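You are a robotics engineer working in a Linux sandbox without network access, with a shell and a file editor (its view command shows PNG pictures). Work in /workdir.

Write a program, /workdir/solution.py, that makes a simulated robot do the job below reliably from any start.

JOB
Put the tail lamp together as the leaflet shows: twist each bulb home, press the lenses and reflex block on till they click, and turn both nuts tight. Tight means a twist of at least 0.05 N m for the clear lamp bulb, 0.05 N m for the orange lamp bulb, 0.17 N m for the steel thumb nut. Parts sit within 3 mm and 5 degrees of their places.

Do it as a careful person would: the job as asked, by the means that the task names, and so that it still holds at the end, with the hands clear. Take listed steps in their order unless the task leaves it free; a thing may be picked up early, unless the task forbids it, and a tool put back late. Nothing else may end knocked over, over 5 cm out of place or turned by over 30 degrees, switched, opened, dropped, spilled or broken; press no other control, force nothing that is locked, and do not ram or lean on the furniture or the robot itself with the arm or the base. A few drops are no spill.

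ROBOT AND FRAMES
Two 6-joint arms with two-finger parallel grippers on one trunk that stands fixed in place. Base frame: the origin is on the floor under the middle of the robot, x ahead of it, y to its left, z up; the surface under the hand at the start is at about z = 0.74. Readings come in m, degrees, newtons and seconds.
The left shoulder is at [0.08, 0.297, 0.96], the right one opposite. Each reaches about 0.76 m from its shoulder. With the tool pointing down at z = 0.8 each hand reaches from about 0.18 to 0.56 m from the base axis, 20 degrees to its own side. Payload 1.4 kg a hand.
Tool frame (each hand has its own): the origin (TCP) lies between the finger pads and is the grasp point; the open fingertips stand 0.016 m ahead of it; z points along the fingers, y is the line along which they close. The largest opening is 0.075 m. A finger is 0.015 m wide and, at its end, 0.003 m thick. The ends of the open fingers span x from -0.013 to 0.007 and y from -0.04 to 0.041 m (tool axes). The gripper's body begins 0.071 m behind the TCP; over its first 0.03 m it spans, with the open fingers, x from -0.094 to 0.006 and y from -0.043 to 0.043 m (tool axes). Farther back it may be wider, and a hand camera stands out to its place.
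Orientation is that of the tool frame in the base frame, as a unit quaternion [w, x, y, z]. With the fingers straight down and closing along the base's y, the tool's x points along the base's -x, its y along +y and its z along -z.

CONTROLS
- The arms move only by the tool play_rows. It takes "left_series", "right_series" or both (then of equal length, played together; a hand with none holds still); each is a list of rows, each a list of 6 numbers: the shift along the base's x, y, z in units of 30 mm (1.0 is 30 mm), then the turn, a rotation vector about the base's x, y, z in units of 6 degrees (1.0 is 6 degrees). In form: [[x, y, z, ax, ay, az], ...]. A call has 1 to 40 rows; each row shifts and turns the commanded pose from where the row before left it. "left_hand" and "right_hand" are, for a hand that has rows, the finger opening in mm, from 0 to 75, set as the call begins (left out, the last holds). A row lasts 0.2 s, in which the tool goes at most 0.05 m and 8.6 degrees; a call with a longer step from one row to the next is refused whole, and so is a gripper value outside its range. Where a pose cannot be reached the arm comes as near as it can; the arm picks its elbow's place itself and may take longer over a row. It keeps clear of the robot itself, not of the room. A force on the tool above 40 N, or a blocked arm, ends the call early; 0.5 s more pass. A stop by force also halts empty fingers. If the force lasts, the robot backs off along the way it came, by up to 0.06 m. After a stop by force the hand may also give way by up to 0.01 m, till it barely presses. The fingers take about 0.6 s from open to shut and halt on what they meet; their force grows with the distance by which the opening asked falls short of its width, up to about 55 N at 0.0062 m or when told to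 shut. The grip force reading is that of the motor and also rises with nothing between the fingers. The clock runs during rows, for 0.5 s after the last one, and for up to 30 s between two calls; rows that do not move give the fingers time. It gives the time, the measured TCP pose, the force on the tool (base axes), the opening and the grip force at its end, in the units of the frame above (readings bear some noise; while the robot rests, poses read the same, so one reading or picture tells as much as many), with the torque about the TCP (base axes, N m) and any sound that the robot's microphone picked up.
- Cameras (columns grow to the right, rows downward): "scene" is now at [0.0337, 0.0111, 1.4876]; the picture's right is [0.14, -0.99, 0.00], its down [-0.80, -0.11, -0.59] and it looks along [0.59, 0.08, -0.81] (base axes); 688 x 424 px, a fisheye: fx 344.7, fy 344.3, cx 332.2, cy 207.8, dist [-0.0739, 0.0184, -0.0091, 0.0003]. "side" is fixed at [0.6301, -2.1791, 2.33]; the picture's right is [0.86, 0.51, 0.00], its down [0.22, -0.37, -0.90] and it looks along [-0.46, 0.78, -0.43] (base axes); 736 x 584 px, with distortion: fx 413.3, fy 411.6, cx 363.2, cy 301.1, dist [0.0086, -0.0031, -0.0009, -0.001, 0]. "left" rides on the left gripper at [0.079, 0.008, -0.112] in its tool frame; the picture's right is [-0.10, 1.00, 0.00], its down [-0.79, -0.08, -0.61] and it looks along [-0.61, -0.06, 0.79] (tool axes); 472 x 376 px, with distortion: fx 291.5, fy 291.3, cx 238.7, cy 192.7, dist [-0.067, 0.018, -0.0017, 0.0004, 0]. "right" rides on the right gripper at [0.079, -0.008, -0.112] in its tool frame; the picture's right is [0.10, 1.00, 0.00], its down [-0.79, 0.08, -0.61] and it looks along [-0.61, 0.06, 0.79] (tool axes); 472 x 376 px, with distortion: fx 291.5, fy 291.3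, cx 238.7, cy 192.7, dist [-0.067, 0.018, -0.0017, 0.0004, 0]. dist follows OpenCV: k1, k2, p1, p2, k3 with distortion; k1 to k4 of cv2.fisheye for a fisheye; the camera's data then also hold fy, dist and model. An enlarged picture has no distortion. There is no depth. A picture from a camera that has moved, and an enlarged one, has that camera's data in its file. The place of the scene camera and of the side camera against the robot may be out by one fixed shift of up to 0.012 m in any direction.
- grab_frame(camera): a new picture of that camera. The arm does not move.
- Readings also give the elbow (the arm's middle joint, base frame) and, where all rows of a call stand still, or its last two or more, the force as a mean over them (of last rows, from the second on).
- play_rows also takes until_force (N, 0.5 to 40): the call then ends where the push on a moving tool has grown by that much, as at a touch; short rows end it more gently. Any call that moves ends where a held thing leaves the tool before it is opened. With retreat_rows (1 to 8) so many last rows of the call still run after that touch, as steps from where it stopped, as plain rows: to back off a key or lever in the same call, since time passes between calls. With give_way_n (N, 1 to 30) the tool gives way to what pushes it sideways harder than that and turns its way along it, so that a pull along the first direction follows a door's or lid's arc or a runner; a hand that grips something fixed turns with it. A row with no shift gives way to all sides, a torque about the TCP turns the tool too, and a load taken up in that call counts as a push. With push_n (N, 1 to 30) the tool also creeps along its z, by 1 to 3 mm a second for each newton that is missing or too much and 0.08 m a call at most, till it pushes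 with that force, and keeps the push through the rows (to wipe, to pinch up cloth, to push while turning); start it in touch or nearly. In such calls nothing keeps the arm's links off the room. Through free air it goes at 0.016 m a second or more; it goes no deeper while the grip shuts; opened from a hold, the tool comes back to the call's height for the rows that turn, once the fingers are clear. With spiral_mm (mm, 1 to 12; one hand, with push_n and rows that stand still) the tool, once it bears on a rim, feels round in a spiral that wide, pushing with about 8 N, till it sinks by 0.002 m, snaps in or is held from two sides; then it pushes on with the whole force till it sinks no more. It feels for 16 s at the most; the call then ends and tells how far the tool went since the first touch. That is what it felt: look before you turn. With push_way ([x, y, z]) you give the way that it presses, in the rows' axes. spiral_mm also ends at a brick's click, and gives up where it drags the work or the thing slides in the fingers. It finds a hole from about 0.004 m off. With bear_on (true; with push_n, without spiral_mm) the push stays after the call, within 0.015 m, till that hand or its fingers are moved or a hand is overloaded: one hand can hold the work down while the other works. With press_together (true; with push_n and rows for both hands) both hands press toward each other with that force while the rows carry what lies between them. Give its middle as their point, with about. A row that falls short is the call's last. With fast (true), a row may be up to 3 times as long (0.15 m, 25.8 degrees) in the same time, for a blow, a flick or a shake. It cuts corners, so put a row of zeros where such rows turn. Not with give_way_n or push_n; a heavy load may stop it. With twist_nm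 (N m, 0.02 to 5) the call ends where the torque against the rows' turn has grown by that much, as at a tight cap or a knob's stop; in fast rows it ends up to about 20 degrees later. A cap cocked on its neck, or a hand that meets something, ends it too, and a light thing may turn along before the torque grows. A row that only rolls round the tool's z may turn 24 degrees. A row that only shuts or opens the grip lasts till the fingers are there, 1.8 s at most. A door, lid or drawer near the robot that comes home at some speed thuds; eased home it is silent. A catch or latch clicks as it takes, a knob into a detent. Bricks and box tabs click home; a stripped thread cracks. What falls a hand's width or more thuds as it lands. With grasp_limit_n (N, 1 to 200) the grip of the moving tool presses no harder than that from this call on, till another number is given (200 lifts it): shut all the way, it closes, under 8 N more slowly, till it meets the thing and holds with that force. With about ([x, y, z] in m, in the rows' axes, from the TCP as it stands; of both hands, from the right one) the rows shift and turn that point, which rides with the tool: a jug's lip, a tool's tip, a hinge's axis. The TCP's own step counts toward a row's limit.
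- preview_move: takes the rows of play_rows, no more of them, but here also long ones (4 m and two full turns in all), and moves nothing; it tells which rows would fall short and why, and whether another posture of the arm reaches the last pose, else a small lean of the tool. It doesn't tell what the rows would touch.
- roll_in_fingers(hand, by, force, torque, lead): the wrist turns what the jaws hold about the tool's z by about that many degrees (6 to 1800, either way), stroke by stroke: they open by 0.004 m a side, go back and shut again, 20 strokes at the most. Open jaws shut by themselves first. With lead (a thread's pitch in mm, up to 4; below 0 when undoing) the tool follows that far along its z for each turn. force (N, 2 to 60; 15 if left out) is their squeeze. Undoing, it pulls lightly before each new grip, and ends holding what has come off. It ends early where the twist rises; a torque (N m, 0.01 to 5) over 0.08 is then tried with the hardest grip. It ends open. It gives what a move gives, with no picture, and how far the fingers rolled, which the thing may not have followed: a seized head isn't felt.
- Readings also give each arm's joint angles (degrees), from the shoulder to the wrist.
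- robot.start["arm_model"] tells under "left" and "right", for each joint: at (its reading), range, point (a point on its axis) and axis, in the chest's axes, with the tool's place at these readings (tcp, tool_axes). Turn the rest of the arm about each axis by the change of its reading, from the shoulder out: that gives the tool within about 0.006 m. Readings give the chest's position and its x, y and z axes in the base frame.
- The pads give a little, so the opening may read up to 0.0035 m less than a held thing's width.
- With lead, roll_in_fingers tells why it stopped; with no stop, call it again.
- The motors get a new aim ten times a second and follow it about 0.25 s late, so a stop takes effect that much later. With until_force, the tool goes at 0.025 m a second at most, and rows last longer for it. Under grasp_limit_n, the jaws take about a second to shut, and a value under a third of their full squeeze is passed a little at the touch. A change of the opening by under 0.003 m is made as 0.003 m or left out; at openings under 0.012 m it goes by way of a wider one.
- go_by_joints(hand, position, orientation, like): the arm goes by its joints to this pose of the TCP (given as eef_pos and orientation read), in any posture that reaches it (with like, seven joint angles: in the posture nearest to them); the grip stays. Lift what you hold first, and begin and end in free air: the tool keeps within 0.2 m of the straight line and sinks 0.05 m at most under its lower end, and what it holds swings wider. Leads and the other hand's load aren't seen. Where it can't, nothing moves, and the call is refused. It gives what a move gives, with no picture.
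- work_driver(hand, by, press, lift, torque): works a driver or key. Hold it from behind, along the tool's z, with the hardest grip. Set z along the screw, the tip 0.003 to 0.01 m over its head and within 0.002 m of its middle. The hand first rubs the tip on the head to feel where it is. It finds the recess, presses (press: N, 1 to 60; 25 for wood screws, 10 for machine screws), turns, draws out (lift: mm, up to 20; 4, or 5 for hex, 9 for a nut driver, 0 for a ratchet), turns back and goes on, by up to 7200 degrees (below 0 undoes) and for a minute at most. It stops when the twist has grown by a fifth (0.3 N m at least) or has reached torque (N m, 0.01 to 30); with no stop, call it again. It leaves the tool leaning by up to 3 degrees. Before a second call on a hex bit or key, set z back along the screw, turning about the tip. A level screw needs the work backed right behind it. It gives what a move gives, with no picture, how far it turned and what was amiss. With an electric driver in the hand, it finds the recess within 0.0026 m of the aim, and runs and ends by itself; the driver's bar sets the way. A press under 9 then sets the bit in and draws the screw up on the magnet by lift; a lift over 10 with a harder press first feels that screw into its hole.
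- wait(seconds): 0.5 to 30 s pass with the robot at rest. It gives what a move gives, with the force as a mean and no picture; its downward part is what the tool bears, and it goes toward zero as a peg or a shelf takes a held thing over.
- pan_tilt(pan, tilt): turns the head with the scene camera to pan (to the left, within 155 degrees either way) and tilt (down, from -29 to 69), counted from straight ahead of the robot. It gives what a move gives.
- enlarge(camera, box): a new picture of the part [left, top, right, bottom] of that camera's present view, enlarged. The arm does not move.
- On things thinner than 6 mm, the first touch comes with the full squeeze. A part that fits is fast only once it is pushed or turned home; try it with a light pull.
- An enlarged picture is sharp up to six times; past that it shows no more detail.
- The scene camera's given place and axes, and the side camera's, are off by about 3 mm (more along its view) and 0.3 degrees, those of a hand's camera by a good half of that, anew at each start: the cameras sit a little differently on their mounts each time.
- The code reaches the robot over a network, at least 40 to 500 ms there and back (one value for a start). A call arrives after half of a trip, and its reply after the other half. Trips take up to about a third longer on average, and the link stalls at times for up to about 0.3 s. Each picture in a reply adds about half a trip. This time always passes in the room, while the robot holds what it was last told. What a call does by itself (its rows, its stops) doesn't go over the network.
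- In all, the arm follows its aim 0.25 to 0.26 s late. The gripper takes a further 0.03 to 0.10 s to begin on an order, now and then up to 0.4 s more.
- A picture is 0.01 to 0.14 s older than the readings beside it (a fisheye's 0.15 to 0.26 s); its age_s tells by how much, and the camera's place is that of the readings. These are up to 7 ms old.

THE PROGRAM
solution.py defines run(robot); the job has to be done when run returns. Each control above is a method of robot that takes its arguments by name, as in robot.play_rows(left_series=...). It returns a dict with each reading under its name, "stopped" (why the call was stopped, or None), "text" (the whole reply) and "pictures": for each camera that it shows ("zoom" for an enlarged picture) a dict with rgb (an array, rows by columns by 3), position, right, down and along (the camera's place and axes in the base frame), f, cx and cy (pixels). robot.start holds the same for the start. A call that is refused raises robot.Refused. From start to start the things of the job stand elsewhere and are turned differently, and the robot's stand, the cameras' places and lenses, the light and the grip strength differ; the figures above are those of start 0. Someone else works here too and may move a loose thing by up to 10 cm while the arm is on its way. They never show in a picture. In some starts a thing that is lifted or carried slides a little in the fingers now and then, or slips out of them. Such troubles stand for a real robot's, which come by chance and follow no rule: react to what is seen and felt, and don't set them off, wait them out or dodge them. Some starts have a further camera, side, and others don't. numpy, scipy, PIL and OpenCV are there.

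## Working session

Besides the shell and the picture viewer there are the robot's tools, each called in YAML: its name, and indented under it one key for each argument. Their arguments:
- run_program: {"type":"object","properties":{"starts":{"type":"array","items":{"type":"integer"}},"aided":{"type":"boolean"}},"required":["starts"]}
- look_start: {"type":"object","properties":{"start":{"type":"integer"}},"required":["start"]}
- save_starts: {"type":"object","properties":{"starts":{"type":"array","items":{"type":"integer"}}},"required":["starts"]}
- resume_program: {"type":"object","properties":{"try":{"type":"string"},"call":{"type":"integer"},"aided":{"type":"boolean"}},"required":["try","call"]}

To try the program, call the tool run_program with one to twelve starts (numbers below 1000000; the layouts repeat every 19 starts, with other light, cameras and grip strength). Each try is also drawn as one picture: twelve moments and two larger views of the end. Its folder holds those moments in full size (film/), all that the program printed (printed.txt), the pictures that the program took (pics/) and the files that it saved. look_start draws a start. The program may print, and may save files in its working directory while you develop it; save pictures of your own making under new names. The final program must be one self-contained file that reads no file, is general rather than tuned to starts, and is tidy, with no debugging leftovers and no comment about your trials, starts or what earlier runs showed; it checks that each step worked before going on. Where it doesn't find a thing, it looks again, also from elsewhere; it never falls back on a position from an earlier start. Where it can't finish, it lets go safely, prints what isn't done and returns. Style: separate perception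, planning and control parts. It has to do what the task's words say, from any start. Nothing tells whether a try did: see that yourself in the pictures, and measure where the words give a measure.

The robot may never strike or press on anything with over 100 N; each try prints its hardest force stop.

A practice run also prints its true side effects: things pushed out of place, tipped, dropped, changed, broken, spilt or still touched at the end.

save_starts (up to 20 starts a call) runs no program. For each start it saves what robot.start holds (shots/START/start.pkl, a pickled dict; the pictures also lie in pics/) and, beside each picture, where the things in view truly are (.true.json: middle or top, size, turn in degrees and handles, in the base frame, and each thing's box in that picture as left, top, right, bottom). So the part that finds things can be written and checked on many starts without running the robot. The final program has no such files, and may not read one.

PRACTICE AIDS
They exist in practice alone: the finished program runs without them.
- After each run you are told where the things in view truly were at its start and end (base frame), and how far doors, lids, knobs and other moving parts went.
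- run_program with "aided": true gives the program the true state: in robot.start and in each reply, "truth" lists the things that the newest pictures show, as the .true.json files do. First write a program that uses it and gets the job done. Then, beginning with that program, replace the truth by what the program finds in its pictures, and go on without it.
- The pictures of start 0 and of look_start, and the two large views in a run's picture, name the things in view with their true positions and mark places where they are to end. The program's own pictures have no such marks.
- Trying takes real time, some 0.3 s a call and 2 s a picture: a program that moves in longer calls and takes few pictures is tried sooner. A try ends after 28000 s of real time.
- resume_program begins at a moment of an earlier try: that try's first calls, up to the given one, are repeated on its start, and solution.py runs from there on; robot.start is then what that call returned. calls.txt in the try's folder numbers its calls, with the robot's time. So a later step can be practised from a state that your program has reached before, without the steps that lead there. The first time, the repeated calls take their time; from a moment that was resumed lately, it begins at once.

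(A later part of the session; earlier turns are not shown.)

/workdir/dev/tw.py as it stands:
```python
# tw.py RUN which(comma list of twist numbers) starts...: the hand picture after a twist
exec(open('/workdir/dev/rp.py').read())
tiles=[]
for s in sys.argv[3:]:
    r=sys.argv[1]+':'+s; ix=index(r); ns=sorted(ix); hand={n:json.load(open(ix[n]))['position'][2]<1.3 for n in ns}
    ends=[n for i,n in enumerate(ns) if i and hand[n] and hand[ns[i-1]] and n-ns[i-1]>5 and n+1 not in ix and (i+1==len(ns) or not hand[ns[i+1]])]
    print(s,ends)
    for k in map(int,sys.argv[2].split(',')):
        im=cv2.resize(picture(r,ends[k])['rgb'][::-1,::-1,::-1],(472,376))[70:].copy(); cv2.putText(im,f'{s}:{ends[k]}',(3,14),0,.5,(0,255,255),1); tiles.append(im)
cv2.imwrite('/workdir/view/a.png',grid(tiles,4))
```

View /workdir/view/a.png

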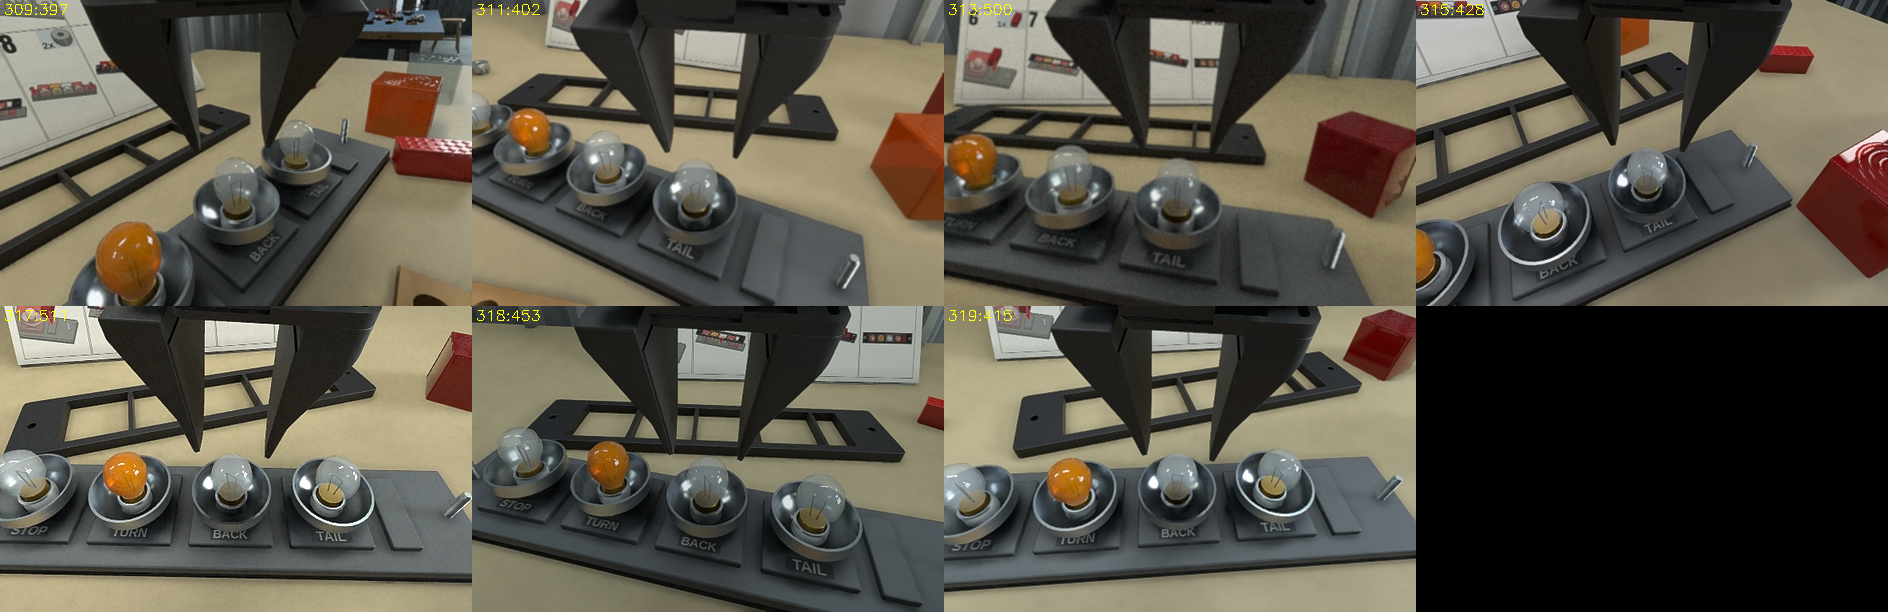

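```bash
cd /workdir && W=150 dev/lg 065:900150 640 800 'PICK|MISHAP|PUT_DOWN|INSERT|FORGET|take_stock|look_anew|inspect|DRAG'
```

```text
653 take_stock calls 2 missing [] head [36.4 0.1 1474.8] real 1191 cpu 102
653 PICK left grey rim [655.6 1.7 745.8] lean 40 > 40 [560. 220.] cost 17.1 q [-14.6 67. 58.9 15.2 8.1 -10.4]
666 inspect rim x1 sup 0.97 [-0.2 -0.2 0.1] [-0.1 0. 0.1] op 42.4 T[-56. 113.4 17.] tilt 1 est[-53.4 114.1 18.1] 
666 PUT_DOWN left
676 take_stock calls 2 missing [] head [36.4 0.1 1474.8] real 1232 cpu 106
676 PICK right grey rim [561.6 219.9 745.8] lean 50 > 50 [680. -380.] cost 11.9 q [55.6 71.8 55.1 5. 15.5 -12.1]
688 inspect rim x1 sup 0.82 [-0.4 0.1 0.3] [-0. -0.1 0.] op 42.4 T[-259. 4.9 11.] tilt 2 est[-259.1 7. 13.2] 
688 PUT_DOWN right
688 MISHAP the right hand has no free way
690 PUT_DOWN right
701 take_stock calls 2 missing [] head [36.4 0.1 1474.8] real 1271 cpu 110
703 take_stock calls 2 missing [] head [36.4 0.1 1474.8] real 1273 cpu 110
703 PICK right grey rim [561.2 220.5 745.8] lean 45 > 45 [560. -300.] cost 13.9 q [56.2 76.7 41.8 18.2 13.6 -12.6]
717 inspect rim x1 sup 0.94 [-0.7 0. -0.4] [0. -0. -0.] op 42.4 T[-257.9 4. 14.] tilt 2 est[-257.4 5.4 15.6] 
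717 PUT_DOWN right
717 MISHAP the right hand has no free way
719 PUT_DOWN right
730 take_stock calls 2 missing [] head [36.4 0.1 1474.8] real 1318 cpu 116
732 take_stock calls 2 missing [] head [36.4 0.1 1474.8] real 1320 cpu 116
732 PICK right grey rim [562.1 220.4 745.8] lean 50 > 50 [680. -380.] cost 14.0 q [55.7 72.3 54.2 5.3 15.2 -11.9]
746 inspect rim x1 sup 0.92 [0.1 0. 0.1] [0. -0.2 0.] op 42.6 T[-258. 6. 15.] tilt 2 est[-258.9 7.4 15.4] 
746 PUT_DOWN right
746 MISHAP the right hand has no free way
748 PUT_DOWN right
759 take_stock calls 2 missing [] head [36.4 0.1 1474.8] real 1364 cpu 121
759 FORGET grey rim [563.8 220.3 745.8]
764 take_stock calls 2 missing [] head [36.4 0.1 1474.8] real 1374 cpu 122
764 PICK left grey rim [563.8 220.2 745.8] lean 0 > 0 [480. 340.] cost 14.0 q [-13. 35.6 113.4 31.4 -0.4 92.8]
775 inspect rim x1 sup 0.99 [0.2 0.2 0.1] [-0. 0. 0.] op 42.6 T[-264.1 6.6 20.] tilt 2 est[-265.7 9.7 19.9] 
775 PUT_DOWN left
785 take_stock calls 2 missing [] head [36.4 0.1 1474.8] real 1411 cpu 127
785 PICK left grey rim [481.7 341.1 745.8] lean 35 > 35 [640. -20.] cost 10.7 q [27.7 49.9 90. 13.5 -22.8 36.9]
796 inspect rim x1 sup 0.98 [-0.2 -0.3 -0.] [-0. 0.1 0.] op 40.6 T[-380.5 -77.7 25.] tilt 0 est[-380.2 -74.8 25.3] 
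796 PUT_DOWN left
```

run_program:
  starts: [320,321,322,323,324,325,326,329,332,333,340,345]

```text
start 320: the program ran to its end; ended at 1956 s after 1342 calls; force stops 0; side effects: none; picture: runs/067_start320/film.png
truly, at the start (base frame, m): lamp back plate middle [0.591, -0.016, 0.758], turned -93.0 degrees; lamp reflector middle [0.478, 0.126, 0.751], turned 71.0 degrees; lamp reflector middle [0.42, 0.264, 0.751], turned -104.0 degrees; lamp reflector middle [0.504, 0.382, 0.751], turned -44.0 degrees; lamp reflector middle [0.541, 0.229, 0.751], turned 17.0 degrees; lamp rim middle [0.729, -0.002, 0.746], turned -80.0 degrees; clear lamp bulb middle [0.451, 0.039, 0.751], turned 133.0 degrees; orange lamp bulb middle [0.399, 0.143, 0.751], turned 155.0 degrees; clear lamp bulb middle [0.48, -0.056, 0.768], turned -80.0 degrees; clear lamp bulb middle [0.413, -0.232, 0.751], turned 172.0 degrees; red lens middle [0.563, -0.44, 0.769], turned 148.0 degrees; orange lens middle [0.49, -0.129, 0.769], turned -104.0 degrees; clear lens middle [0.743, -0.308, 0.769], turned 95.0 degrees; red lens middle [0.511, -0.254, 0.769], turned -8.0 degrees; red reflex block middle [0.457, -0.422, 0.753], turned -39.0 degrees; steel thumb nut middle [0.603, 0.35, 0.748], turned 85.0 degrees
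truly, at the end (base frame, m): lamp back plate middle [0.544, 0.002, 0.758], turned -92.0 degrees; lamp reflector middle [0.54, -0.079, 0.769], turned 50.0 degrees; lamp reflector middle [0.547, 0.114, 0.769], turned -116.0 degrees; lamp reflector middle [0.545, 0.049, 0.769], turned -94.0 degrees; lamp reflector middle [0.542, -0.015, 0.769], turned -24.0 degrees; lamp rim middle [0.543, 0.002, 0.758], turned -92.0 degrees; orange lamp bulb middle [0.545, 0.05, 0.782], turned 65.0 degrees; red lens middle [0.548, 0.114, 0.781], turned -92.0 degrees; orange lens middle [0.545, 0.05, 0.781], turned -92.0 degrees; clear lens middle [0.543, -0.014, 0.781], turned 178.0 degrees; red lens middle [0.541, -0.078, 0.781], turned -2.0 degrees; red reflex block middle [0.539, -0.125, 0.765], turned 88.0 degrees; steel thumb nut middle [0.538, -0.166, 0.772], turned 115.0 degrees; steel thumb nut middle [0.55, 0.17, 0.772], turned -17.0 degrees
The tail lamp is put together.

start 321: the program ran to its end; ended at 1828 s after 1273 calls; force stops 0; side effects: none; picture: runs/067_start321/film.png
truly, at the start (base frame, m): lamp back plate middle [0.538, -0.031, 0.758], turned -92.0 degrees; lamp reflector middle [0.421, 0.346, 0.751], turned -172.0 degrees; lamp reflector middle [0.447, 0.233, 0.751], turned 65.0 degrees; lamp reflector middle [0.604, 0.213, 0.751], turned -96.0 degrees; lamp rim middle [0.656, -0.049, 0.746], turned -88.0 degrees; clear lamp bulb middle [0.427, -0.207, 0.751], turned -164.0 degrees; orange lamp bulb middle [0.498, -0.296, 0.751], turned -100.0 degrees; clear lamp bulb middle [0.366, 0.053, 0.751], turned 8.0 degrees; clear lamp bulb middle [0.437, 0.165, 0.751], turned 134.0 degrees; red lens middle [0.687, -0.4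, 0.769], turned -60.0 degrees; orange lens middle [0.402, -0.313, 0.769], turned 131.0 degrees; clear lens middle [0.467, -0.458, 0.769], turned -83.0 degrees; red lens middle [0.59, -0.28, 0.769], turned -2.0 degrees; red reflex block middle [0.381, -0.119, 0.753], turned -166.0 degrees; steel thumb nut middle [0.378, 0.184, 0.748], turned 159.0 degrees
truly, at the end (base frame, m): lamp back plate middle [0.53, -0.026, 0.758], turned -96.0 degrees; lamp reflector middle [0.542, 0.086, 0.769], turned 152.0 degrees; lamp reflector middle [0.536, 0.022, 0.769], turned 27.0 degrees; lamp reflector middle [0.528, -0.042, 0.769], turned -152.0 degrees; lamp rim middle [0.53, -0.026, 0.758], turned -96.0 degrees; clear lamp bulb middle [0.542, 0.086, 0.782], turned 20.0 degrees; clear lamp bulb middle [0.522, -0.105, 0.782], turned 72.0 degrees; red lens middle [0.542, 0.086, 0.781], turned -6.0 degrees; orange lens middle [0.535, 0.022, 0.781], turned 174.0 degrees; clear lens middle [0.529, -0.042, 0.781], turned -96.0 degrees; red lens middle [0.522, -0.105, 0.781], turned 84.0 degrees; red reflex block middle [0.517, -0.152, 0.765], turned -96.0 degrees; steel thumb nut middle [0.548, 0.141, 0.772], turned -122.0 degrees; steel thumb nut middle [0.513, -0.193, 0.772], turned -4.0 degrees
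Mishap: the reflector does not show where it should be.
The tail lamp is put together.

start 322: the program ran to its end; ended at 2211 s after 1139 calls; force stops 0; side effects: none; picture: runs/067_start322/film.png
truly, at the start (base frame, m): lamp back plate middle [0.464, -0.064, 0.758], turned -87.0 degrees; lamp reflector middle [0.33, 0.133, 0.751], turned -11.0 degrees; lamp reflector middle [0.334, 0.271, 0.751], turned 128.0 degrees; lamp reflector middle [0.486, 0.407, 0.751], turned 43.0 degrees; lamp reflector middle [0.685, 0.329, 0.751], turned 26.0 degrees; lamp rim middle [0.578, -0.037, 0.746], turned -93.0 degrees; clear lamp bulb middle [0.379, 0.184, 0.751], turned -123.0 degrees; orange lamp bulb middle [0.317, 0.064, 0.751], turned -175.0 degrees; clear lamp bulb middle [0.485, 0.216, 0.751], turned -106.0 degrees; clear lamp bulb middle [0.618, 0.262, 0.751], turned 50.0 degrees; red lens middle [0.582, -0.301, 0.769], turned -17.0 degrees; orange lens middle [0.402, -0.338, 0.769], turned 26.0 degrees; red lens middle [0.579, -0.407, 0.769], turned -64.0 degrees; red reflex block middle [0.358, -0.192, 0.753], turned 65.0 degrees; steel thumb nut middle [0.628, 0.191, 0.748], turned 153.0 degrees; steel thumb nut middle [0.539, 0.277, 0.748], turned -69.0 degrees
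truly, at the end (base frame, m): lamp back plate middle [0.454, -0.058, 0.758], turned -91.0 degrees; lamp reflector middle [0.455, 0.054, 0.769], turned -12.0 degrees; lamp reflector middle [0.454, -0.011, 0.769], turned 98.0 degrees; lamp reflector middle [0.453, -0.074, 0.769], turned -17.0 degrees; lamp reflector middle [0.453, -0.138, 0.769], turned -23.0 degrees; lamp rim middle [0.454, -0.058, 0.758], turned -91.0 degrees; clear lamp bulb middle [0.454, -0.074, 0.782], turned 89.0 degrees; orange lamp bulb middle [0.455, -0.01, 0.782], turned 99.0 degrees; clear lamp bulb middle [0.453, -0.138, 0.782], turned 107.0 degrees; clear lamp bulb middle [0.456, 0.054, 0.782], turned 8.0 degrees; red lens middle [0.456, 0.054, 0.781], turned 89.0 degrees; orange lens middle [0.455, -0.01, 0.781], turned 89.0 degrees; clear lens middle [0.454, -0.074, 0.781], turned -91.0 degrees; red lens middle [0.453, -0.138, 0.781], turned -1.0 degrees; red reflex block middle [0.452, -0.185, 0.765], turned 89.0 degrees; steel thumb nut middle [0.451, -0.226, 0.772], turned 94.0 degrees
The tail lamp is put together.

start 323: the program ran to its end; ended at 2031 s after 1208 calls; force stops 0; side effects: none; picture: runs/067_start323/film.png
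truly, at the start (base frame, m): lamp back plate middle [0.54, 0.065, 0.758], turned -90.0 degrees; lamp reflector middle [0.374, 0.387, 0.751], turned -94.0 degrees; lamp reflector middle [0.382, 0.281, 0.751], turned 2.0 degrees; lamp reflector middle [0.58, 0.351, 0.751], turned 130.0 degrees; lamp reflector middle [0.343, 0.119, 0.751], turned -39.0 degrees; lamp rim middle [0.659, 0.056, 0.746], turned -82.0 degrees; clear lamp bulb middle [0.438, -0.174, 0.751], turned -147.0 degrees; orange lamp bulb middle [0.38, 0.033, 0.751], turned -90.0 degrees; clear lamp bulb middle [0.69, 0.289, 0.751], turned 56.0 degrees; clear lamp bulb middle [0.452, 0.425, 0.751], turned 146.0 degrees; red lens middle [0.418, -0.258, 0.769], turned 64.0 degrees; orange lens middle [0.538, -0.288, 0.769], turned 67.0 degrees; clear lens middle [0.522, -0.169, 0.769], turned 79.0 degrees; red lens middle [0.648, -0.198, 0.769], turned -168.0 degrees; red reflex block middle [0.389, -0.07, 0.753], turned -144.0 degrees; steel thumb nut middle [0.512, 0.292, 0.748], turned -28.0 degrees
truly, at the end (base frame, m): lamp back plate middle [0.534, 0.07, 0.758], turned -94.0 degrees; lamp reflector middle [0.533, 0.054, 0.769], turned -157.0 degrees; lamp reflector middle [0.536, 0.118, 0.769], turned -29.0 degrees; lamp reflector middle [0.528, -0.01, 0.769], turned 65.0 degrees; lamp reflector middle [0.541, 0.182, 0.769], turned -24.0 degrees; lamp rim middle [0.534, 0.07, 0.758], turned -94.0 degrees; orange lamp bulb middle [0.537, 0.118, 0.782], turned 3.0 degrees; clear lamp bulb middle [0.528, -0.009, 0.782], turned 173.0 degrees; clear lamp bulb middle [0.533, 0.054, 0.782], turned 155.0 degrees; red lens middle [0.528, -0.009, 0.781], turned 176.0 degrees; orange lens middle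 [0.537, 0.118, 0.781], turned 86.0 degrees; clear lens middle [0.533, 0.054, 0.781], turned 86.0 degrees; red lens middle [0.541, 0.182, 0.781], turned 176.0 degrees; red reflex block middle [0.525, -0.056, 0.765], turned -94.0 degrees; steel thumb nut middle [0.545, 0.238, 0.772], turned -51.0 degrees; steel thumb nut middle [0.522, -0.097, 0.772], turned 64.0 degrees
The tail lamp is put together.

start 324: the program ran to its end; ended at 2039 s after 1230 calls; force stops 0; side effects: none; picture: runs/067_start324/film.png
truly, at the start (base frame, m): lamp back plate middle [0.532, -0.021, 0.758], turned -90.0 degrees; lamp reflector middle [0.373, 0.093, 0.751], turned -57.0 degrees; lamp reflector middle [0.419, 0.292, 0.751], turned 114.0 degrees; lamp reflector middle [0.672, 0.253, 0.751], turned 114.0 degrees; lamp reflector middle [0.687, 0.399, 0.751], turned 96.0 degrees; lamp rim middle [0.638, 0.011, 0.746], turned -93.0 degrees; clear lamp bulb middle [0.451, -0.212, 0.751], turned 155.0 degrees; orange lamp bulb middle [0.371, -0.205, 0.751], turned -162.0 degrees; clear lamp bulb middle [0.376, 0.198, 0.751], turned -174.0 degrees; clear lamp bulb middle [0.503, 0.285, 0.751], turned -98.0 degrees; red lens middle [0.604, -0.344, 0.769], turned -19.0 degrees; orange lens middle [0.456, -0.29, 0.769], turned -86.0 degrees; clear lens middle [0.446, -0.416, 0.769], turned 56.0 degrees; red lens middle [0.659, -0.254, 0.769], turned 102.0 degrees; red reflex block middle [0.402, -0.092, 0.753], turned 118.0 degrees; steel thumb nut middle [0.538, 0.224, 0.748], turned -67.0 degrees
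truly, at the end (base frame, m): lamp back plate middle [0.522, -0.017, 0.758], turned -90.0 degrees; lamp reflector middle [0.522, -0.098, 0.769], turned -89.0 degrees; lamp reflector middle [0.523, 0.095, 0.769], turned 91.0 degrees; lamp reflector middle [0.523, 0.031, 0.769], turned 54.0 degrees; lamp reflector middle [0.522, -0.034, 0.769], turned 37.0 degrees; lamp rim middle [0.523, -0.018, 0.758], turned -90.0 degrees; clear lamp bulb middle [0.522, -0.033, 0.782], turned 30.0 degrees; clear lamp bulb middle [0.523, 0.095, 0.782], turned 6.0 degrees; red lens middle [0.522, -0.097, 0.781], turned 90.0 degrees; orange lens middle [0.523, 0.031, 0.781], turned -90.0 degrees; clear lens middle [0.522, -0.033, 0.781], turned 90.0 degrees; red lens middle [0.523, 0.095, 0.781], turned -91.0 degrees; red reflex block middle [0.522, -0.144, 0.765], turned 90.0 degrees; steel thumb nut middle [0.521, -0.185, 0.772], turned -167.0 degrees; steel thumb nut middle [0.523, 0.151, 0.772], turned -144.0 degrees
Mishap: the BACK lens does not sit as it should.
The tail lamp is put together.

start 325: the program ran to its end; ended at 1961 s after 1336 calls; force stops 0; side effects: none; picture: runs/067_start325/film.png
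truly, at the start (base frame, m): lamp back plate middle [0.545, -0.119, 0.758], turned -89.0 degrees; lamp reflector middle [0.657, 0.176, 0.751], turned 0.0 degrees; lamp reflector middle [0.389, 0.147, 0.751], turned 49.0 degrees; lamp reflector middle [0.58, 0.21, 0.751], turned 64.0 degrees; lamp reflector middle [0.44, 0.242, 0.751], turned 97.0 degrees; lamp rim middle [0.643, -0.134, 0.746], turned -90.0 degrees; clear lamp bulb middle [0.358, -0.284, 0.751], turned -131.0 degrees; orange lamp bulb middle [0.469, -0.085, 0.751], turned 128.0 degrees; clear lamp bulb middle [0.353, -0.066, 0.751], turned -142.0 degrees; clear lamp bulb middle [0.371, -0.15, 0.751], turned -65.0 degrees; red lens middle [0.504, -0.399, 0.769], turned -27.0 degrees; orange lens middle [0.445, -0.227, 0.769], turned -151.0 degrees; clear lens middle [0.41, -0.424, 0.769], turned 116.0 degrees; red lens middle [0.602, -0.416, 0.769], turned -174.0 degrees; red reflex block middle [0.438, -0.319, 0.753], turned 60.0 degrees; steel thumb nut middle [0.572, 0.322, 0.748], turned -30.0 degrees
truly, at the end (base frame, m): lamp back plate middle [0.536, -0.114, 0.758], turned -93.0 degrees; lamp reflector middle [0.535, -0.13, 0.769], turned -31.0 degrees; lamp reflector middle [0.532, -0.195, 0.769], turned 6.0 degrees; lamp reflector middle [0.541, -0.003, 0.769], turned 56.0 degrees; lamp rim middle [0.536, -0.115, 0.758], turned -93.0 degrees; red lens middle [0.532, -0.194, 0.781], turned 87.0 degrees; orange lens middle [0.538, -0.066, 0.781], turned -93.0 degrees; clear lens middle [0.535, -0.13, 0.781], turned -93.0 degrees; red lens middle [0.541, -0.002, 0.781], turned -93.0 degrees; red reflex block middle [0.53, -0.241, 0.765], turned 87.0 degrees; steel thumb nut middle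 [0.544, 0.054, 0.772], turned -123.0 degrees; steel thumb nut middle [0.528, -0.282, 0.772], turned 92.0 degrees
Mishap: the reflector does not show where it should be.
Mishap: the nut does not go into its seat.
The tail lamp is put together.

start 326: the program ran to its end; ended at 2328 s after 1489 calls; force stops 0; side effects: none; picture: runs/067_start326/film.png
truly, at the start (base frame, m): lamp back plate middle [0.589, -0.036, 0.758], turned -91.0 degrees; lamp reflector middle [0.498, 0.299, 0.751], turned 47.0 degrees; lamp reflector middle [0.497, 0.165, 0.751], turned -77.0 degrees; lamp reflector middle [0.648, 0.296, 0.751], turned -92.0 degrees; lamp reflector middle [0.43, 0.055, 0.751], turned -60.0 degrees; lamp rim middle [0.705, -0.023, 0.746], turned -88.0 degrees; clear lamp bulb middle [0.428, -0.274, 0.751], turned 161.0 degrees; orange lamp bulb middle [0.732, -0.259, 0.751], turned 72.0 degrees; clear lamp bulb middle [0.395, -0.132, 0.751], turned -164.0 degrees; clear lamp bulb middle [0.401, -0.05, 0.751], turned 157.0 degrees; red lens middle [0.549, -0.42, 0.769], turned -120.0 degrees; orange lens middle [0.546, -0.321, 0.769], turned -172.0 degrees; clear lens middle [0.431, -0.498, 0.769], turned 44.0 degrees; red lens middle [0.685, -0.35, 0.769], turned -59.0 degrees; red reflex block middle [0.487, -0.158, 0.753], turned -147.0 degrees; steel thumb nut middle [0.568, 0.366, 0.748], turned 123.0 degrees
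truly, at the end (base frame, m): lamp back plate middle [0.549, -0.046, 0.758], turned -98.0 degrees; lamp reflector middle [0.556, 0.001, 0.769], turned -114.0 degrees; lamp reflector middle [0.547, -0.062, 0.769], turned -150.0 degrees; lamp reflector middle [0.538, -0.126, 0.769], turned -83.0 degrees; lamp rim middle [0.55, -0.046, 0.758], turned -98.0 degrees; red lens middle [0.539, -0.125, 0.781], turned -98.0 degrees; orange lens middle [0.556, 0.001, 0.781], turned -98.0 degrees; clear lens middle [0.547, -0.062, 0.781], turned 82.0 degrees; red lens middle [0.565, 0.065, 0.781], turned -8.0 degrees; red reflex block middle [0.532, -0.172, 0.765], turned -98.0 degrees; steel thumb nut middle [0.572, 0.12, 0.772], turned 17.0 degrees; steel thumb nut middle [0.527, -0.213, 0.772], turned -72.0 degrees
Mishap: the plate is out of the left hand's reach.
The tail lamp is put together.

start 329: the program ran to its end; ended at 1953 s after 1210 calls; force stops 0; side effects: none; picture: runs/067_start329/film.png
truly, at the start (base frame, m): lamp back plate middle [0.535, -0.05, 0.758], turned -90.0 degrees; lamp reflector middle [0.374, 0.003, 0.751], turned -5.0 degrees; lamp reflector middle [0.468, 0.242, 0.751], turned 72.0 degrees; lamp reflector middle [0.333, 0.129, 0.751], turned 46.0 degrees; lamp reflector middle [0.413, 0.32, 0.751], turned 18.0 degrees; lamp rim middle [0.649, -0.001, 0.746], turned 89.0 degrees; clear lamp bulb middle [0.346, -0.179, 0.751], turned -22.0 degrees; orange lamp bulb middle [0.448, -0.132, 0.751], turned -94.0 degrees; clear lamp bulb middle [0.383, -0.149, 0.751], turned -144.0 degrees; clear lamp bulb middle [0.407, 0.141, 0.751], turned -151.0 degrees; red lens middle [0.412, -0.325, 0.769], turned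 17.0 degrees; orange lens middle [0.677, -0.322, 0.769], turned -1.0 degrees; clear lens middle [0.503, -0.285, 0.769], turned 100.0 degrees; red lens middle [0.616, -0.45, 0.769], turned 11.0 degrees; red reflex block middle [0.441, -0.209, 0.753], turned -99.0 degrees; steel thumb nut middle [0.385, 0.389, 0.748], turned -72.0 degrees
truly, at the end (base frame, m): lamp back plate middle [0.523, -0.044, 0.758], turned -94.0 degrees; lamp reflector middle [0.517, -0.124, 0.769], turned -34.0 degrees; lamp reflector middle [0.526, 0.004, 0.769], turned 37.0 degrees; lamp reflector middle [0.521, -0.06, 0.769], turned 13.0 degrees; lamp reflector middle [0.531, 0.068, 0.769], turned -17.0 degrees; lamp rim middle [0.523, -0.044, 0.758], turned -94.0 degrees; clear lamp bulb middle [0.531, 0.068, 0.782], turned 18.0 degrees; orange lamp bulb middle [0.527, 0.004, 0.782], turned 40.0 degrees; clear lamp bulb middle [0.517, -0.124, 0.782], turned 112.0 degrees; clear lamp bulb middle [0.522, -0.06, 0.782], turned 53.0 degrees; red lens middle [0.517, -0.124, 0.781], turned -94.0 degrees; orange lens middle [0.527, 0.004, 0.781], turned 86.0 degrees; clear lens middle [0.522, -0.06, 0.781], turned 176.0 degrees; red lens middle [0.531, 0.068, 0.781], turned 86.0 degrees; red reflex block middle [0.514, -0.171, 0.765], turned -94.0 degrees; steel thumb nut middle [0.535, 0.124, 0.772], turned -15.0 degrees
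The tail lamp is put together.

start 332: the program ran to its end; ended at 2411 s after 1317 calls; force stops 0; side effects: none; picture: runs/067_start332/film.png
truly, at the start (base frame, m): lamp back plate middle [0.597, -0.007, 0.758], turned -87.0 degrees; lamp reflector middle [0.514, 0.426, 0.751], turned -18.0 degrees; lamp reflector middle [0.723, 0.332, 0.751], turned -135.0 degrees; lamp reflector middle [0.626, 0.425, 0.751], turned 154.0 degrees; lamp reflector middle [0.567, 0.311, 0.751], turned 59.0 degrees; lamp rim middle [0.7, 0.0, 0.746], turned -90.0 degrees; clear lamp bulb middle [0.428, 0.066, 0.751], turned -160.0 degrees; orange lamp bulb middle [0.459, -0.046, 0.751], turned -122.0 degrees; clear lamp bulb middle [0.44, 0.187, 0.751], turned -65.0 degrees; clear lamp bulb middle [0.444, 0.354, 0.751], turned -34.0 degrees; red lens middle [0.52, -0.311, 0.769], turned 68.0 degrees; orange lens middle [0.488, -0.217, 0.769], turned 122.0 degrees; clear lens middle [0.462, -0.4, 0.769], turned 107.0 degrees; red lens middle [0.638, -0.252, 0.769], turned 38.0 degrees; red reflex block middle [0.489, -0.107, 0.753], turned -52.0 degrees; steel thumb nut middle [0.492, 0.193, 0.748], turned -74.0 degrees
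truly, at the end (base frame, m): lamp back plate middle [0.556, -0.02, 0.758], turned -98.0 degrees; lamp reflector middle [0.57, 0.091, 0.769], turned -66.0 degrees; lamp reflector middle [0.546, -0.1, 0.769], turned 157.0 degrees; lamp reflector middle [0.554, -0.036, 0.769], turned 86.0 degrees; lamp reflector middle [0.562, 0.027, 0.769], turned 10.0 degrees; lamp rim middle [0.555, -0.02, 0.758], turned -98.0 degrees; clear lamp bulb middle [0.545, -0.099, 0.782], turned -148.0 degrees; clear lamp bulb middle [0.571, 0.091, 0.782], turned -2.0 degrees; clear lamp bulb middle [0.554, -0.036, 0.782], turned 74.0 degrees; red lens middle [0.545, -0.099, 0.781], turned 172.0 degrees; orange lens middle [0.562, 0.028, 0.781], turned 172.0 degrees; clear lens middle [0.554, -0.036, 0.781], turned 82.0 degrees; red lens middle [0.571, 0.091, 0.781], turned 82.0 degrees; red reflex block middle [0.539, -0.146, 0.765], turned 82.0 degrees; steel thumb nut middle [0.534, -0.187, 0.772], turned -129.0 degrees; steel thumb nut middle [0.578, 0.146, 0.772], turned -138.0 degrees
Mishap: the nut may have been moved.
The tail lamp is put together.

start 333: the program ran to its end; ended at 2611 s after 1583 calls; force stops 0; side effects: none; picture: runs/067_start333/film.png
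truly, at the start (base frame, m): lamp back plate middle [0.58, -0.018, 0.758], turned -46.0 degrees; lamp reflector middle [0.351, 0.162, 0.751], turned 50.0 degrees; lamp reflector middle [0.186, 0.153, 0.751], turned 133.0 degrees; lamp reflector middle [0.295, 0.253, 0.751], turned -20.0 degrees; lamp reflector middle [0.351, -0.04, 0.751], turned 31.0 degrees; lamp rim middle [0.618, 0.085, 0.746], turned -46.0 degrees; clear lamp bulb middle [0.561, -0.29, 0.75], turned -75.0 degrees; orange lamp bulb middle [0.291, 0.086, 0.751], turned -146.0 degrees; clear lamp bulb middle [0.413, -0.074, 0.751], turned 127.0 degrees; clear lamp bulb middle [0.305, 0.018, 0.751], turned 163.0 degrees; red lens middle [0.791, -0.149, 0.769], turned 13.0 degrees; orange lens middle [0.63, -0.239, 0.769], turned 152.0 degrees; clear lens middle [0.538, -0.185, 0.769], turned 152.0 degrees; red lens middle [0.743, -0.278, 0.769], turned -120.0 degrees; red reflex block middle [0.72, -0.383, 0.753], turned 46.0 degrees; steel thumb nut middle [0.434, 0.263, 0.748], turned -34.0 degrees
truly, at the end (base frame, m): lamp back plate middle [0.403, 0.136, 0.758], turned -59.0 degrees; lamp reflector middle [0.378, 0.178, 0.769], turned 49.0 degrees; lamp reflector middle [0.346, 0.233, 0.769], turned -31.0 degrees; lamp reflector middle [0.411, 0.123, 0.769], turned 48.0 degrees; lamp rim middle [0.403, 0.136, 0.758], turned -59.0 degrees; clear lamp bulb middle [0.346, 0.232, 0.782], turned 9.0 degrees; orange lamp bulb middle [0.379, 0.177, 0.782], turned 157.0 degrees; clear lamp bulb middle [0.411, 0.122, 0.782], turned -128.0 degrees; clear lamp bulb middle [0.444, 0.068, 0.782], turned -128.0 degrees; red lens middle [0.444, 0.068, 0.781], turned 31.0 degrees; orange lens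 middle [0.379, 0.177, 0.781], turned -149.0 degrees; clear lens middle [0.411, 0.122, 0.781], turned -149.0 degrees; red lens middle [0.346, 0.232, 0.781], turned -59.0 degrees; red reflex block middle [0.468, 0.027, 0.765], turned 121.0 degrees; steel thumb nut middle [0.317, 0.28, 0.772], turned 45.0 degrees; steel thumb nut middle [0.489, -0.008, 0.772], turned -56.0 degrees
Mishap: the rim slipped out of the fingers.
Mishap: something is in the left hand's way.
The tail lamp is put together.

start 340: the program ran to its end; ended at 2041 s after 1242 calls; force stops 0; side effects: none; picture: runs/067_start340/film.png
truly, at the start (base frame, m): lamp back plate middle [0.538, -0.031, 0.758], turned -92.0 degrees; lamp reflector middle [0.421, 0.346, 0.751], turned -172.0 degrees; lamp reflector middle [0.447, 0.233, 0.751], turned 65.0 degrees; lamp reflector middle [0.581, 0.364, 0.751], turned 15.0 degrees; lamp reflector middle [0.604, 0.213, 0.751], turned -96.0 degrees; lamp rim middle [0.656, -0.049, 0.746], turned -88.0 degrees; clear lamp bulb middle [0.427, -0.207, 0.751], turned -164.0 degrees; orange lamp bulb middle [0.498, -0.296, 0.751], turned -100.0 degrees; clear lamp bulb middle [0.366, 0.053, 0.751], turned 8.0 degrees; clear lamp bulb middle [0.437, 0.165, 0.751], turned 134.0 degrees; red lens middle [0.688, -0.399, 0.769], turned -60.0 degrees; orange lens middle [0.402, -0.313, 0.769], turned 131.0 degrees; clear lens middle [0.467, -0.458, 0.769], turned -83.0 degrees; red lens middle [0.59, -0.28, 0.769], turned -2.0 degrees; red reflex block middle [0.381, -0.119, 0.753], turned -166.0 degrees; steel thumb nut middle [0.378, 0.184, 0.748], turned 159.0 degrees
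truly, at the end (base frame, m): lamp back plate middle [0.53, -0.02, 0.758], turned -102.0 degrees; lamp reflector middle [0.54, 0.027, 0.769], turned 126.0 degrees; lamp reflector middle [0.553, 0.09, 0.769], turned 41.0 degrees; lamp reflector middle [0.527, -0.036, 0.769], turned -58.0 degrees; lamp reflector middle [0.514, -0.098, 0.769], turned -148.0 degrees; lamp rim middle [0.53, -0.02, 0.758], turned -102.0 degrees; orange lamp bulb middle [0.54, 0.027, 0.782], turned 53.0 degrees; clear lamp bulb middle [0.513, -0.098, 0.782], turned 45.0 degrees; red lens middle [0.553, 0.09, 0.781], turned -12.0 degrees; orange lens middle [0.54, 0.027, 0.781], turned 168.0 degrees; clear lens middle [0.527, -0.036, 0.781], turned -12.0 degrees; red lens middle [0.513, -0.098, 0.781], turned -12.0 degrees; red reflex block middle [0.504, -0.144, 0.765], turned -102.0 degrees; steel thumb nut middle [0.565, 0.144, 0.772], turned -102.0 degrees; steel thumb nut middle [0.495, -0.184, 0.772], turned 0.0 degrees
Mishap: the lens does not show where it should be.
The tail lamp is put together.

start 345: the program ran to its end; ended at 2002 s after 1325 calls; force stops 0; side effects: none; picture: runs/067_start345/film.png
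truly, at the start (base frame, m): lamp back plate middle [0.589, -0.036, 0.758], turned -91.0 degrees; lamp reflector middle [0.498, 0.299, 0.751], turned 47.0 degrees; lamp reflector middle [0.497, 0.165, 0.751], turned -77.0 degrees; lamp reflector middle [0.43, 0.055, 0.751], turned -60.0 degrees; lamp rim middle [0.705, -0.023, 0.746], turned -88.0 degrees; clear lamp bulb middle [0.428, -0.274, 0.751], turned 161.0 degrees; orange lamp bulb middle [0.732, -0.259, 0.751], turned 72.0 degrees; clear lamp bulb middle [0.395, -0.132, 0.751], turned -164.0 degrees; clear lamp bulb middle [0.401, -0.05, 0.751], turned 157.0 degrees; red lens middle [0.549, -0.42, 0.769], turned -120.0 degrees; orange lens middle [0.546, -0.321, 0.769], turned -172.0 degrees; clear lens middle [0.431, -0.498, 0.769], turned 44.0 degrees; red lens middle [0.685, -0.35, 0.769], turned -59.0 degrees; red reflex block middle [0.487, -0.158, 0.753], turned -147.0 degrees; steel thumb nut middle [0.568, 0.366, 0.748], turned 123.0 degrees; steel thumb nut middle [0.63, 0.229, 0.748], turned 19.0 degrees
truly, at the end (base frame, m): lamp back plate middle [0.548, -0.039, 0.758], turned -101.0 degrees; lamp reflector middle [0.568, 0.071, 0.769], turned 7.0 degrees; lamp reflector middle [0.557, 0.008, 0.769], turned -122.0 degrees; lamp reflector middle [0.545, -0.055, 0.769], turned -153.0 degrees; lamp reflector middle [0.534, -0.118, 0.769], turned -88.0 degrees; lamp rim middle [0.548, -0.04, 0.758], turned -101.0 degrees; clear lamp bulb middle [0.569, 0.071, 0.782], turned -5.0 degrees; clear lamp bulb middle [0.533, -0.118, 0.782], turned 128.0 degrees; red lens middle [0.533, -0.118, 0.781], turned -11.0 degrees; orange lens middle [0.557, 0.008, 0.781], turned -101.0 degrees; clear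 lens middle [0.545, -0.055, 0.781], turned 79.0 degrees; red lens middle [0.569, 0.071, 0.781], turned -101.0 degrees; red reflex block middle [0.525, -0.164, 0.765], turned -101.0 degrees; steel thumb nut middle [0.579, 0.126, 0.772], turned 14.0 degrees; steel thumb nut middle [0.517, -0.204, 0.772], turned -67.0 degrees
The tail lamp is put together.
```

```bash
cd /workdir && cmp solution.py old/solution_066.py && cmp solution.py runs/067_start345/solution.py && python dev/tw.py 067 3 320 321 323 324 325 326 332 340 345 && cp view/a.png view/e1.png && python dev/tw.py 067 -2,-1 322 329 && cp view/a.png view/e2.png; grep -h Mishap runs/06[67]_*/printed.txt | sort | uniq -c
```

```text
320 [288, 345, 417, 494, 1176, 1341]
321 [246, 311, 401, 473, 1084, 1272]
323 [188, 246, 298, 362, 1049, 1207]
324 [249, 299, 346, 421, 1061, 1229]
325 [283, 338, 394, 476, 1161, 1335]
326 [305, 354, 413, 488, 1327, 1488]
332 [306, 360, 410, 486, 1142, 1316]
340 [230, 280, 354, 430, 1088, 1241]
345 [319, 371, 425, 504, 1167, 1324]
322 [235, 299, 367, 429, 989, 1138]
329 [233, 286, 339, 391, 1033, 1209]
      1 Mishap: something is in the left hand's way.
      1 Mishap: the BACK lens does not sit as it should.
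      1 Mishap: the lens does not go into its seat.
      1 Mishap: the lens does not show where it should be.
      1 Mishap: the lens is out of the right hand's reach.
      1 Mishap: the nut does not go into its seat.
      1 Mishap: the nut may have been moved.
      1 Mishap: the plate is out of the left hand's reach.
      4 Mishap: the reflector does not show where it should be.
      2 Mishap: the right hand has no free way.
      1 Mishap: the rim slipped out of the fingers.
```

View /workdir/view/e1.png

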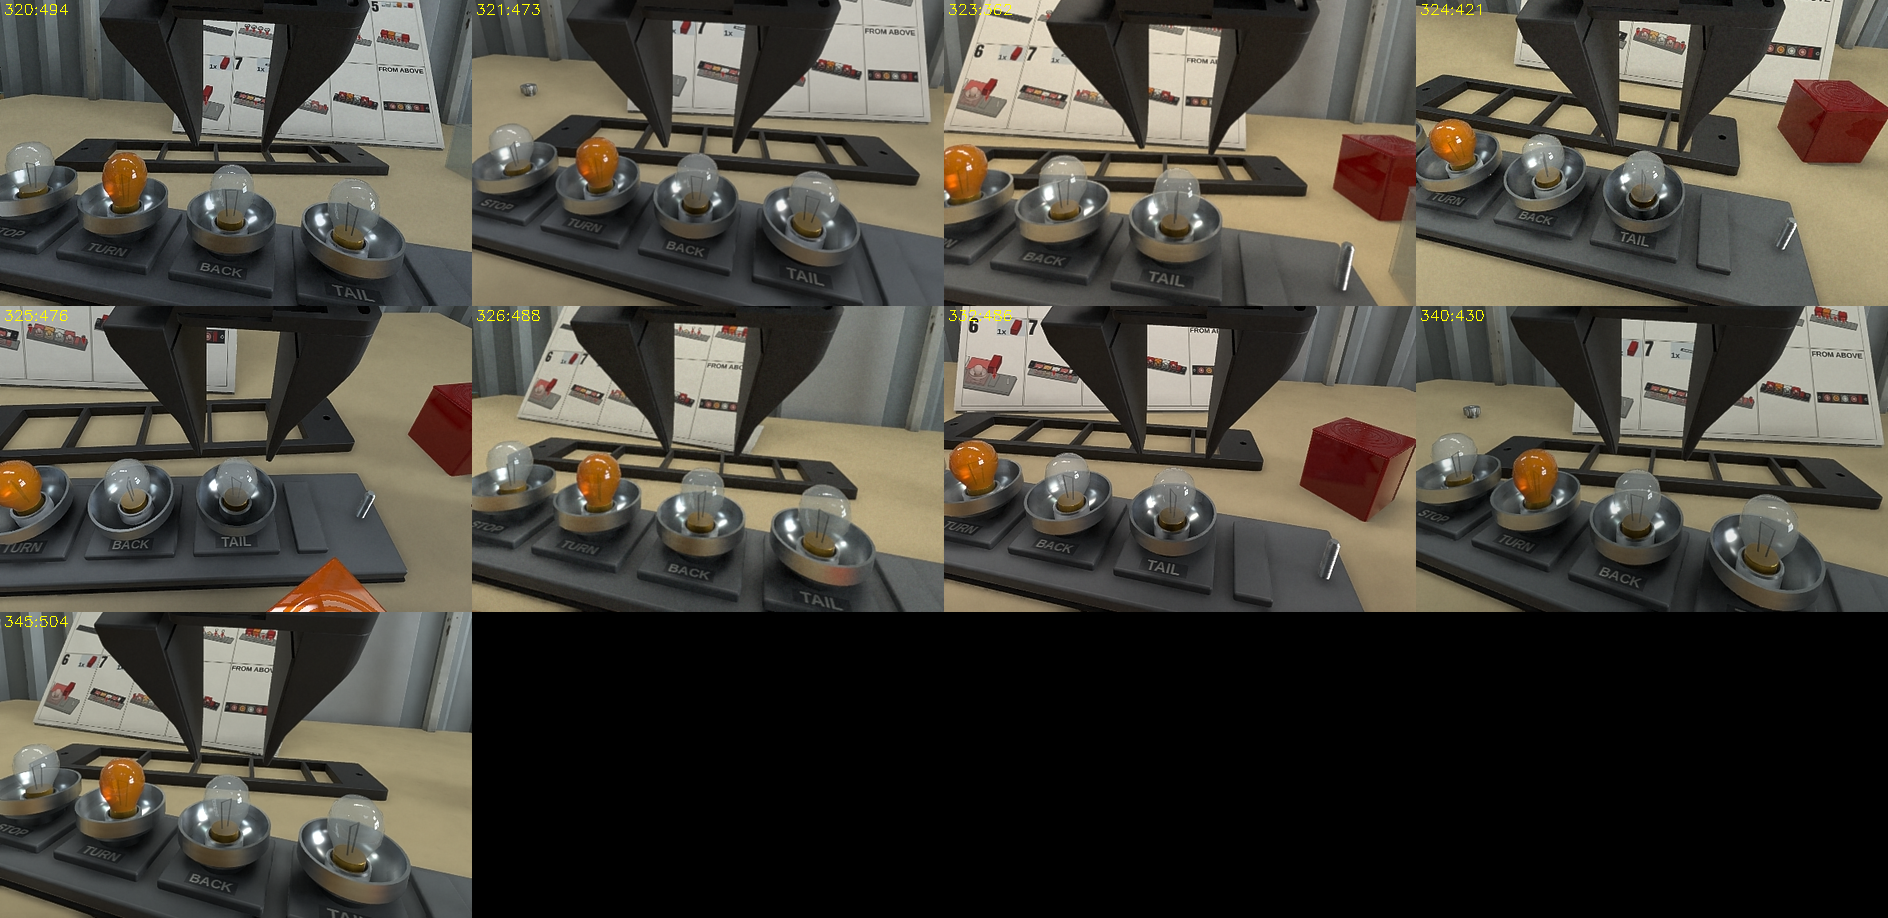

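View /workdir/view/e2.png

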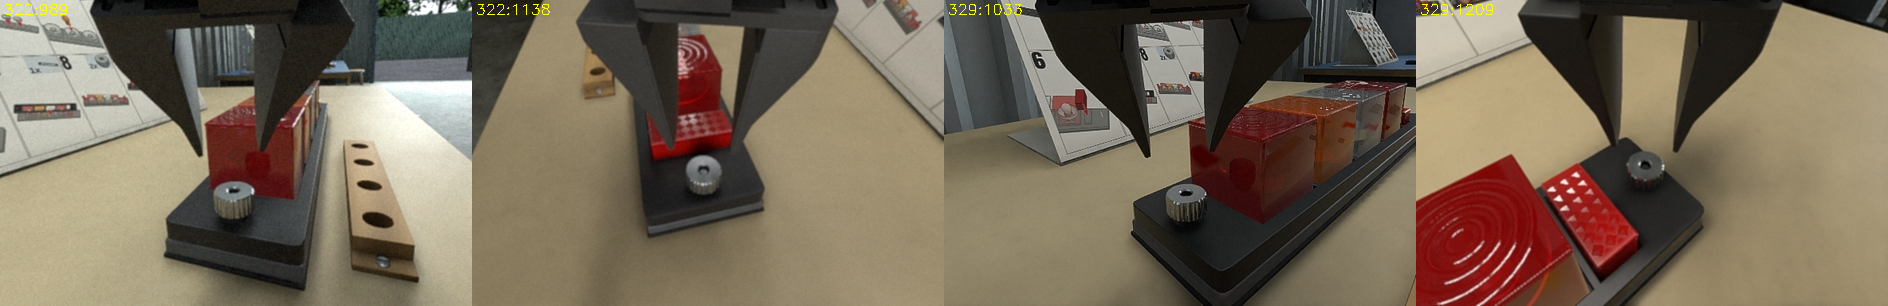

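View /workdir/runs/067_start333/film.png

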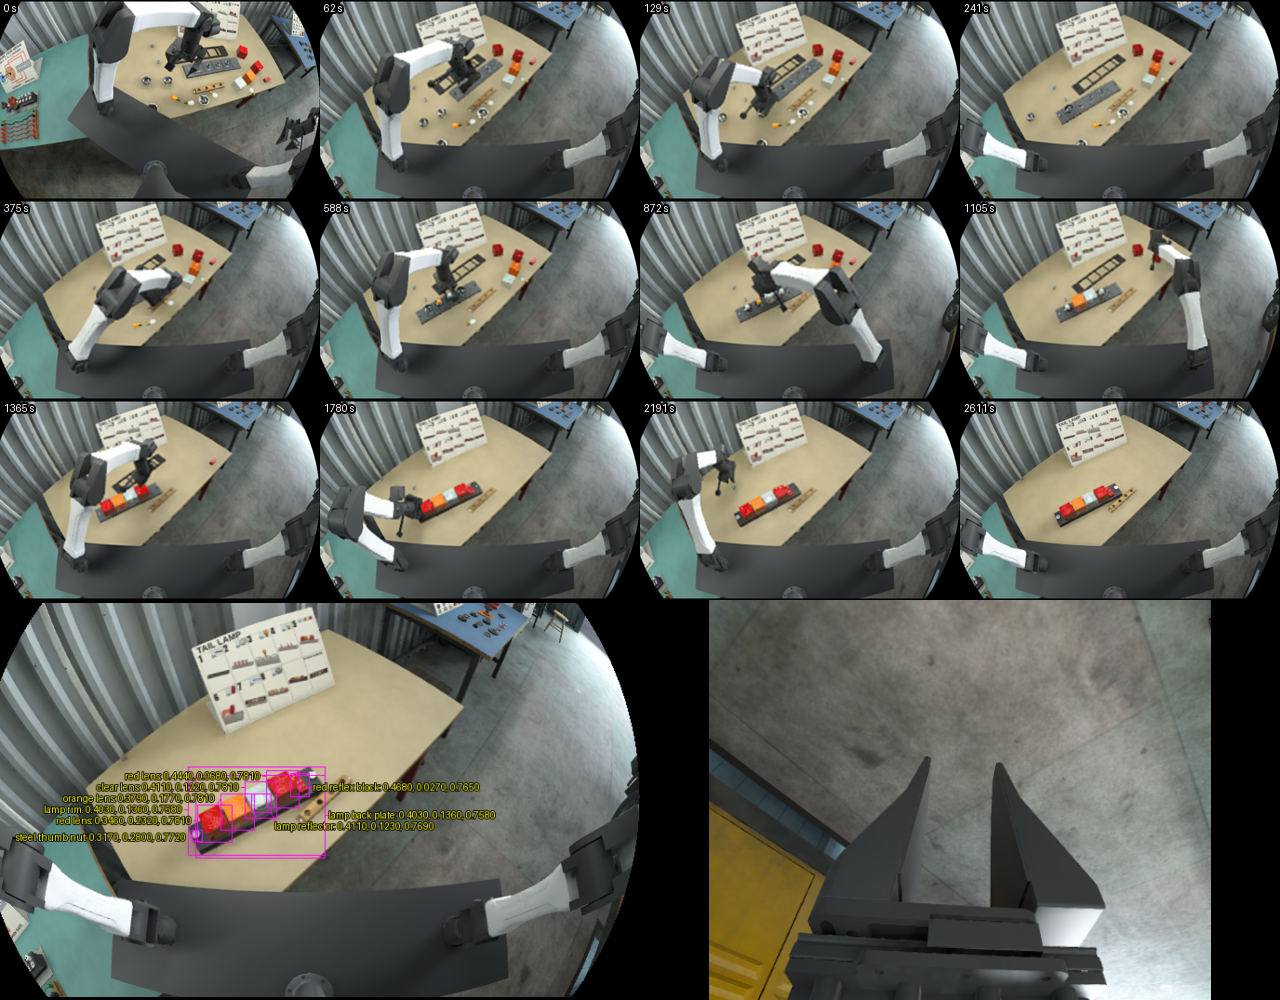

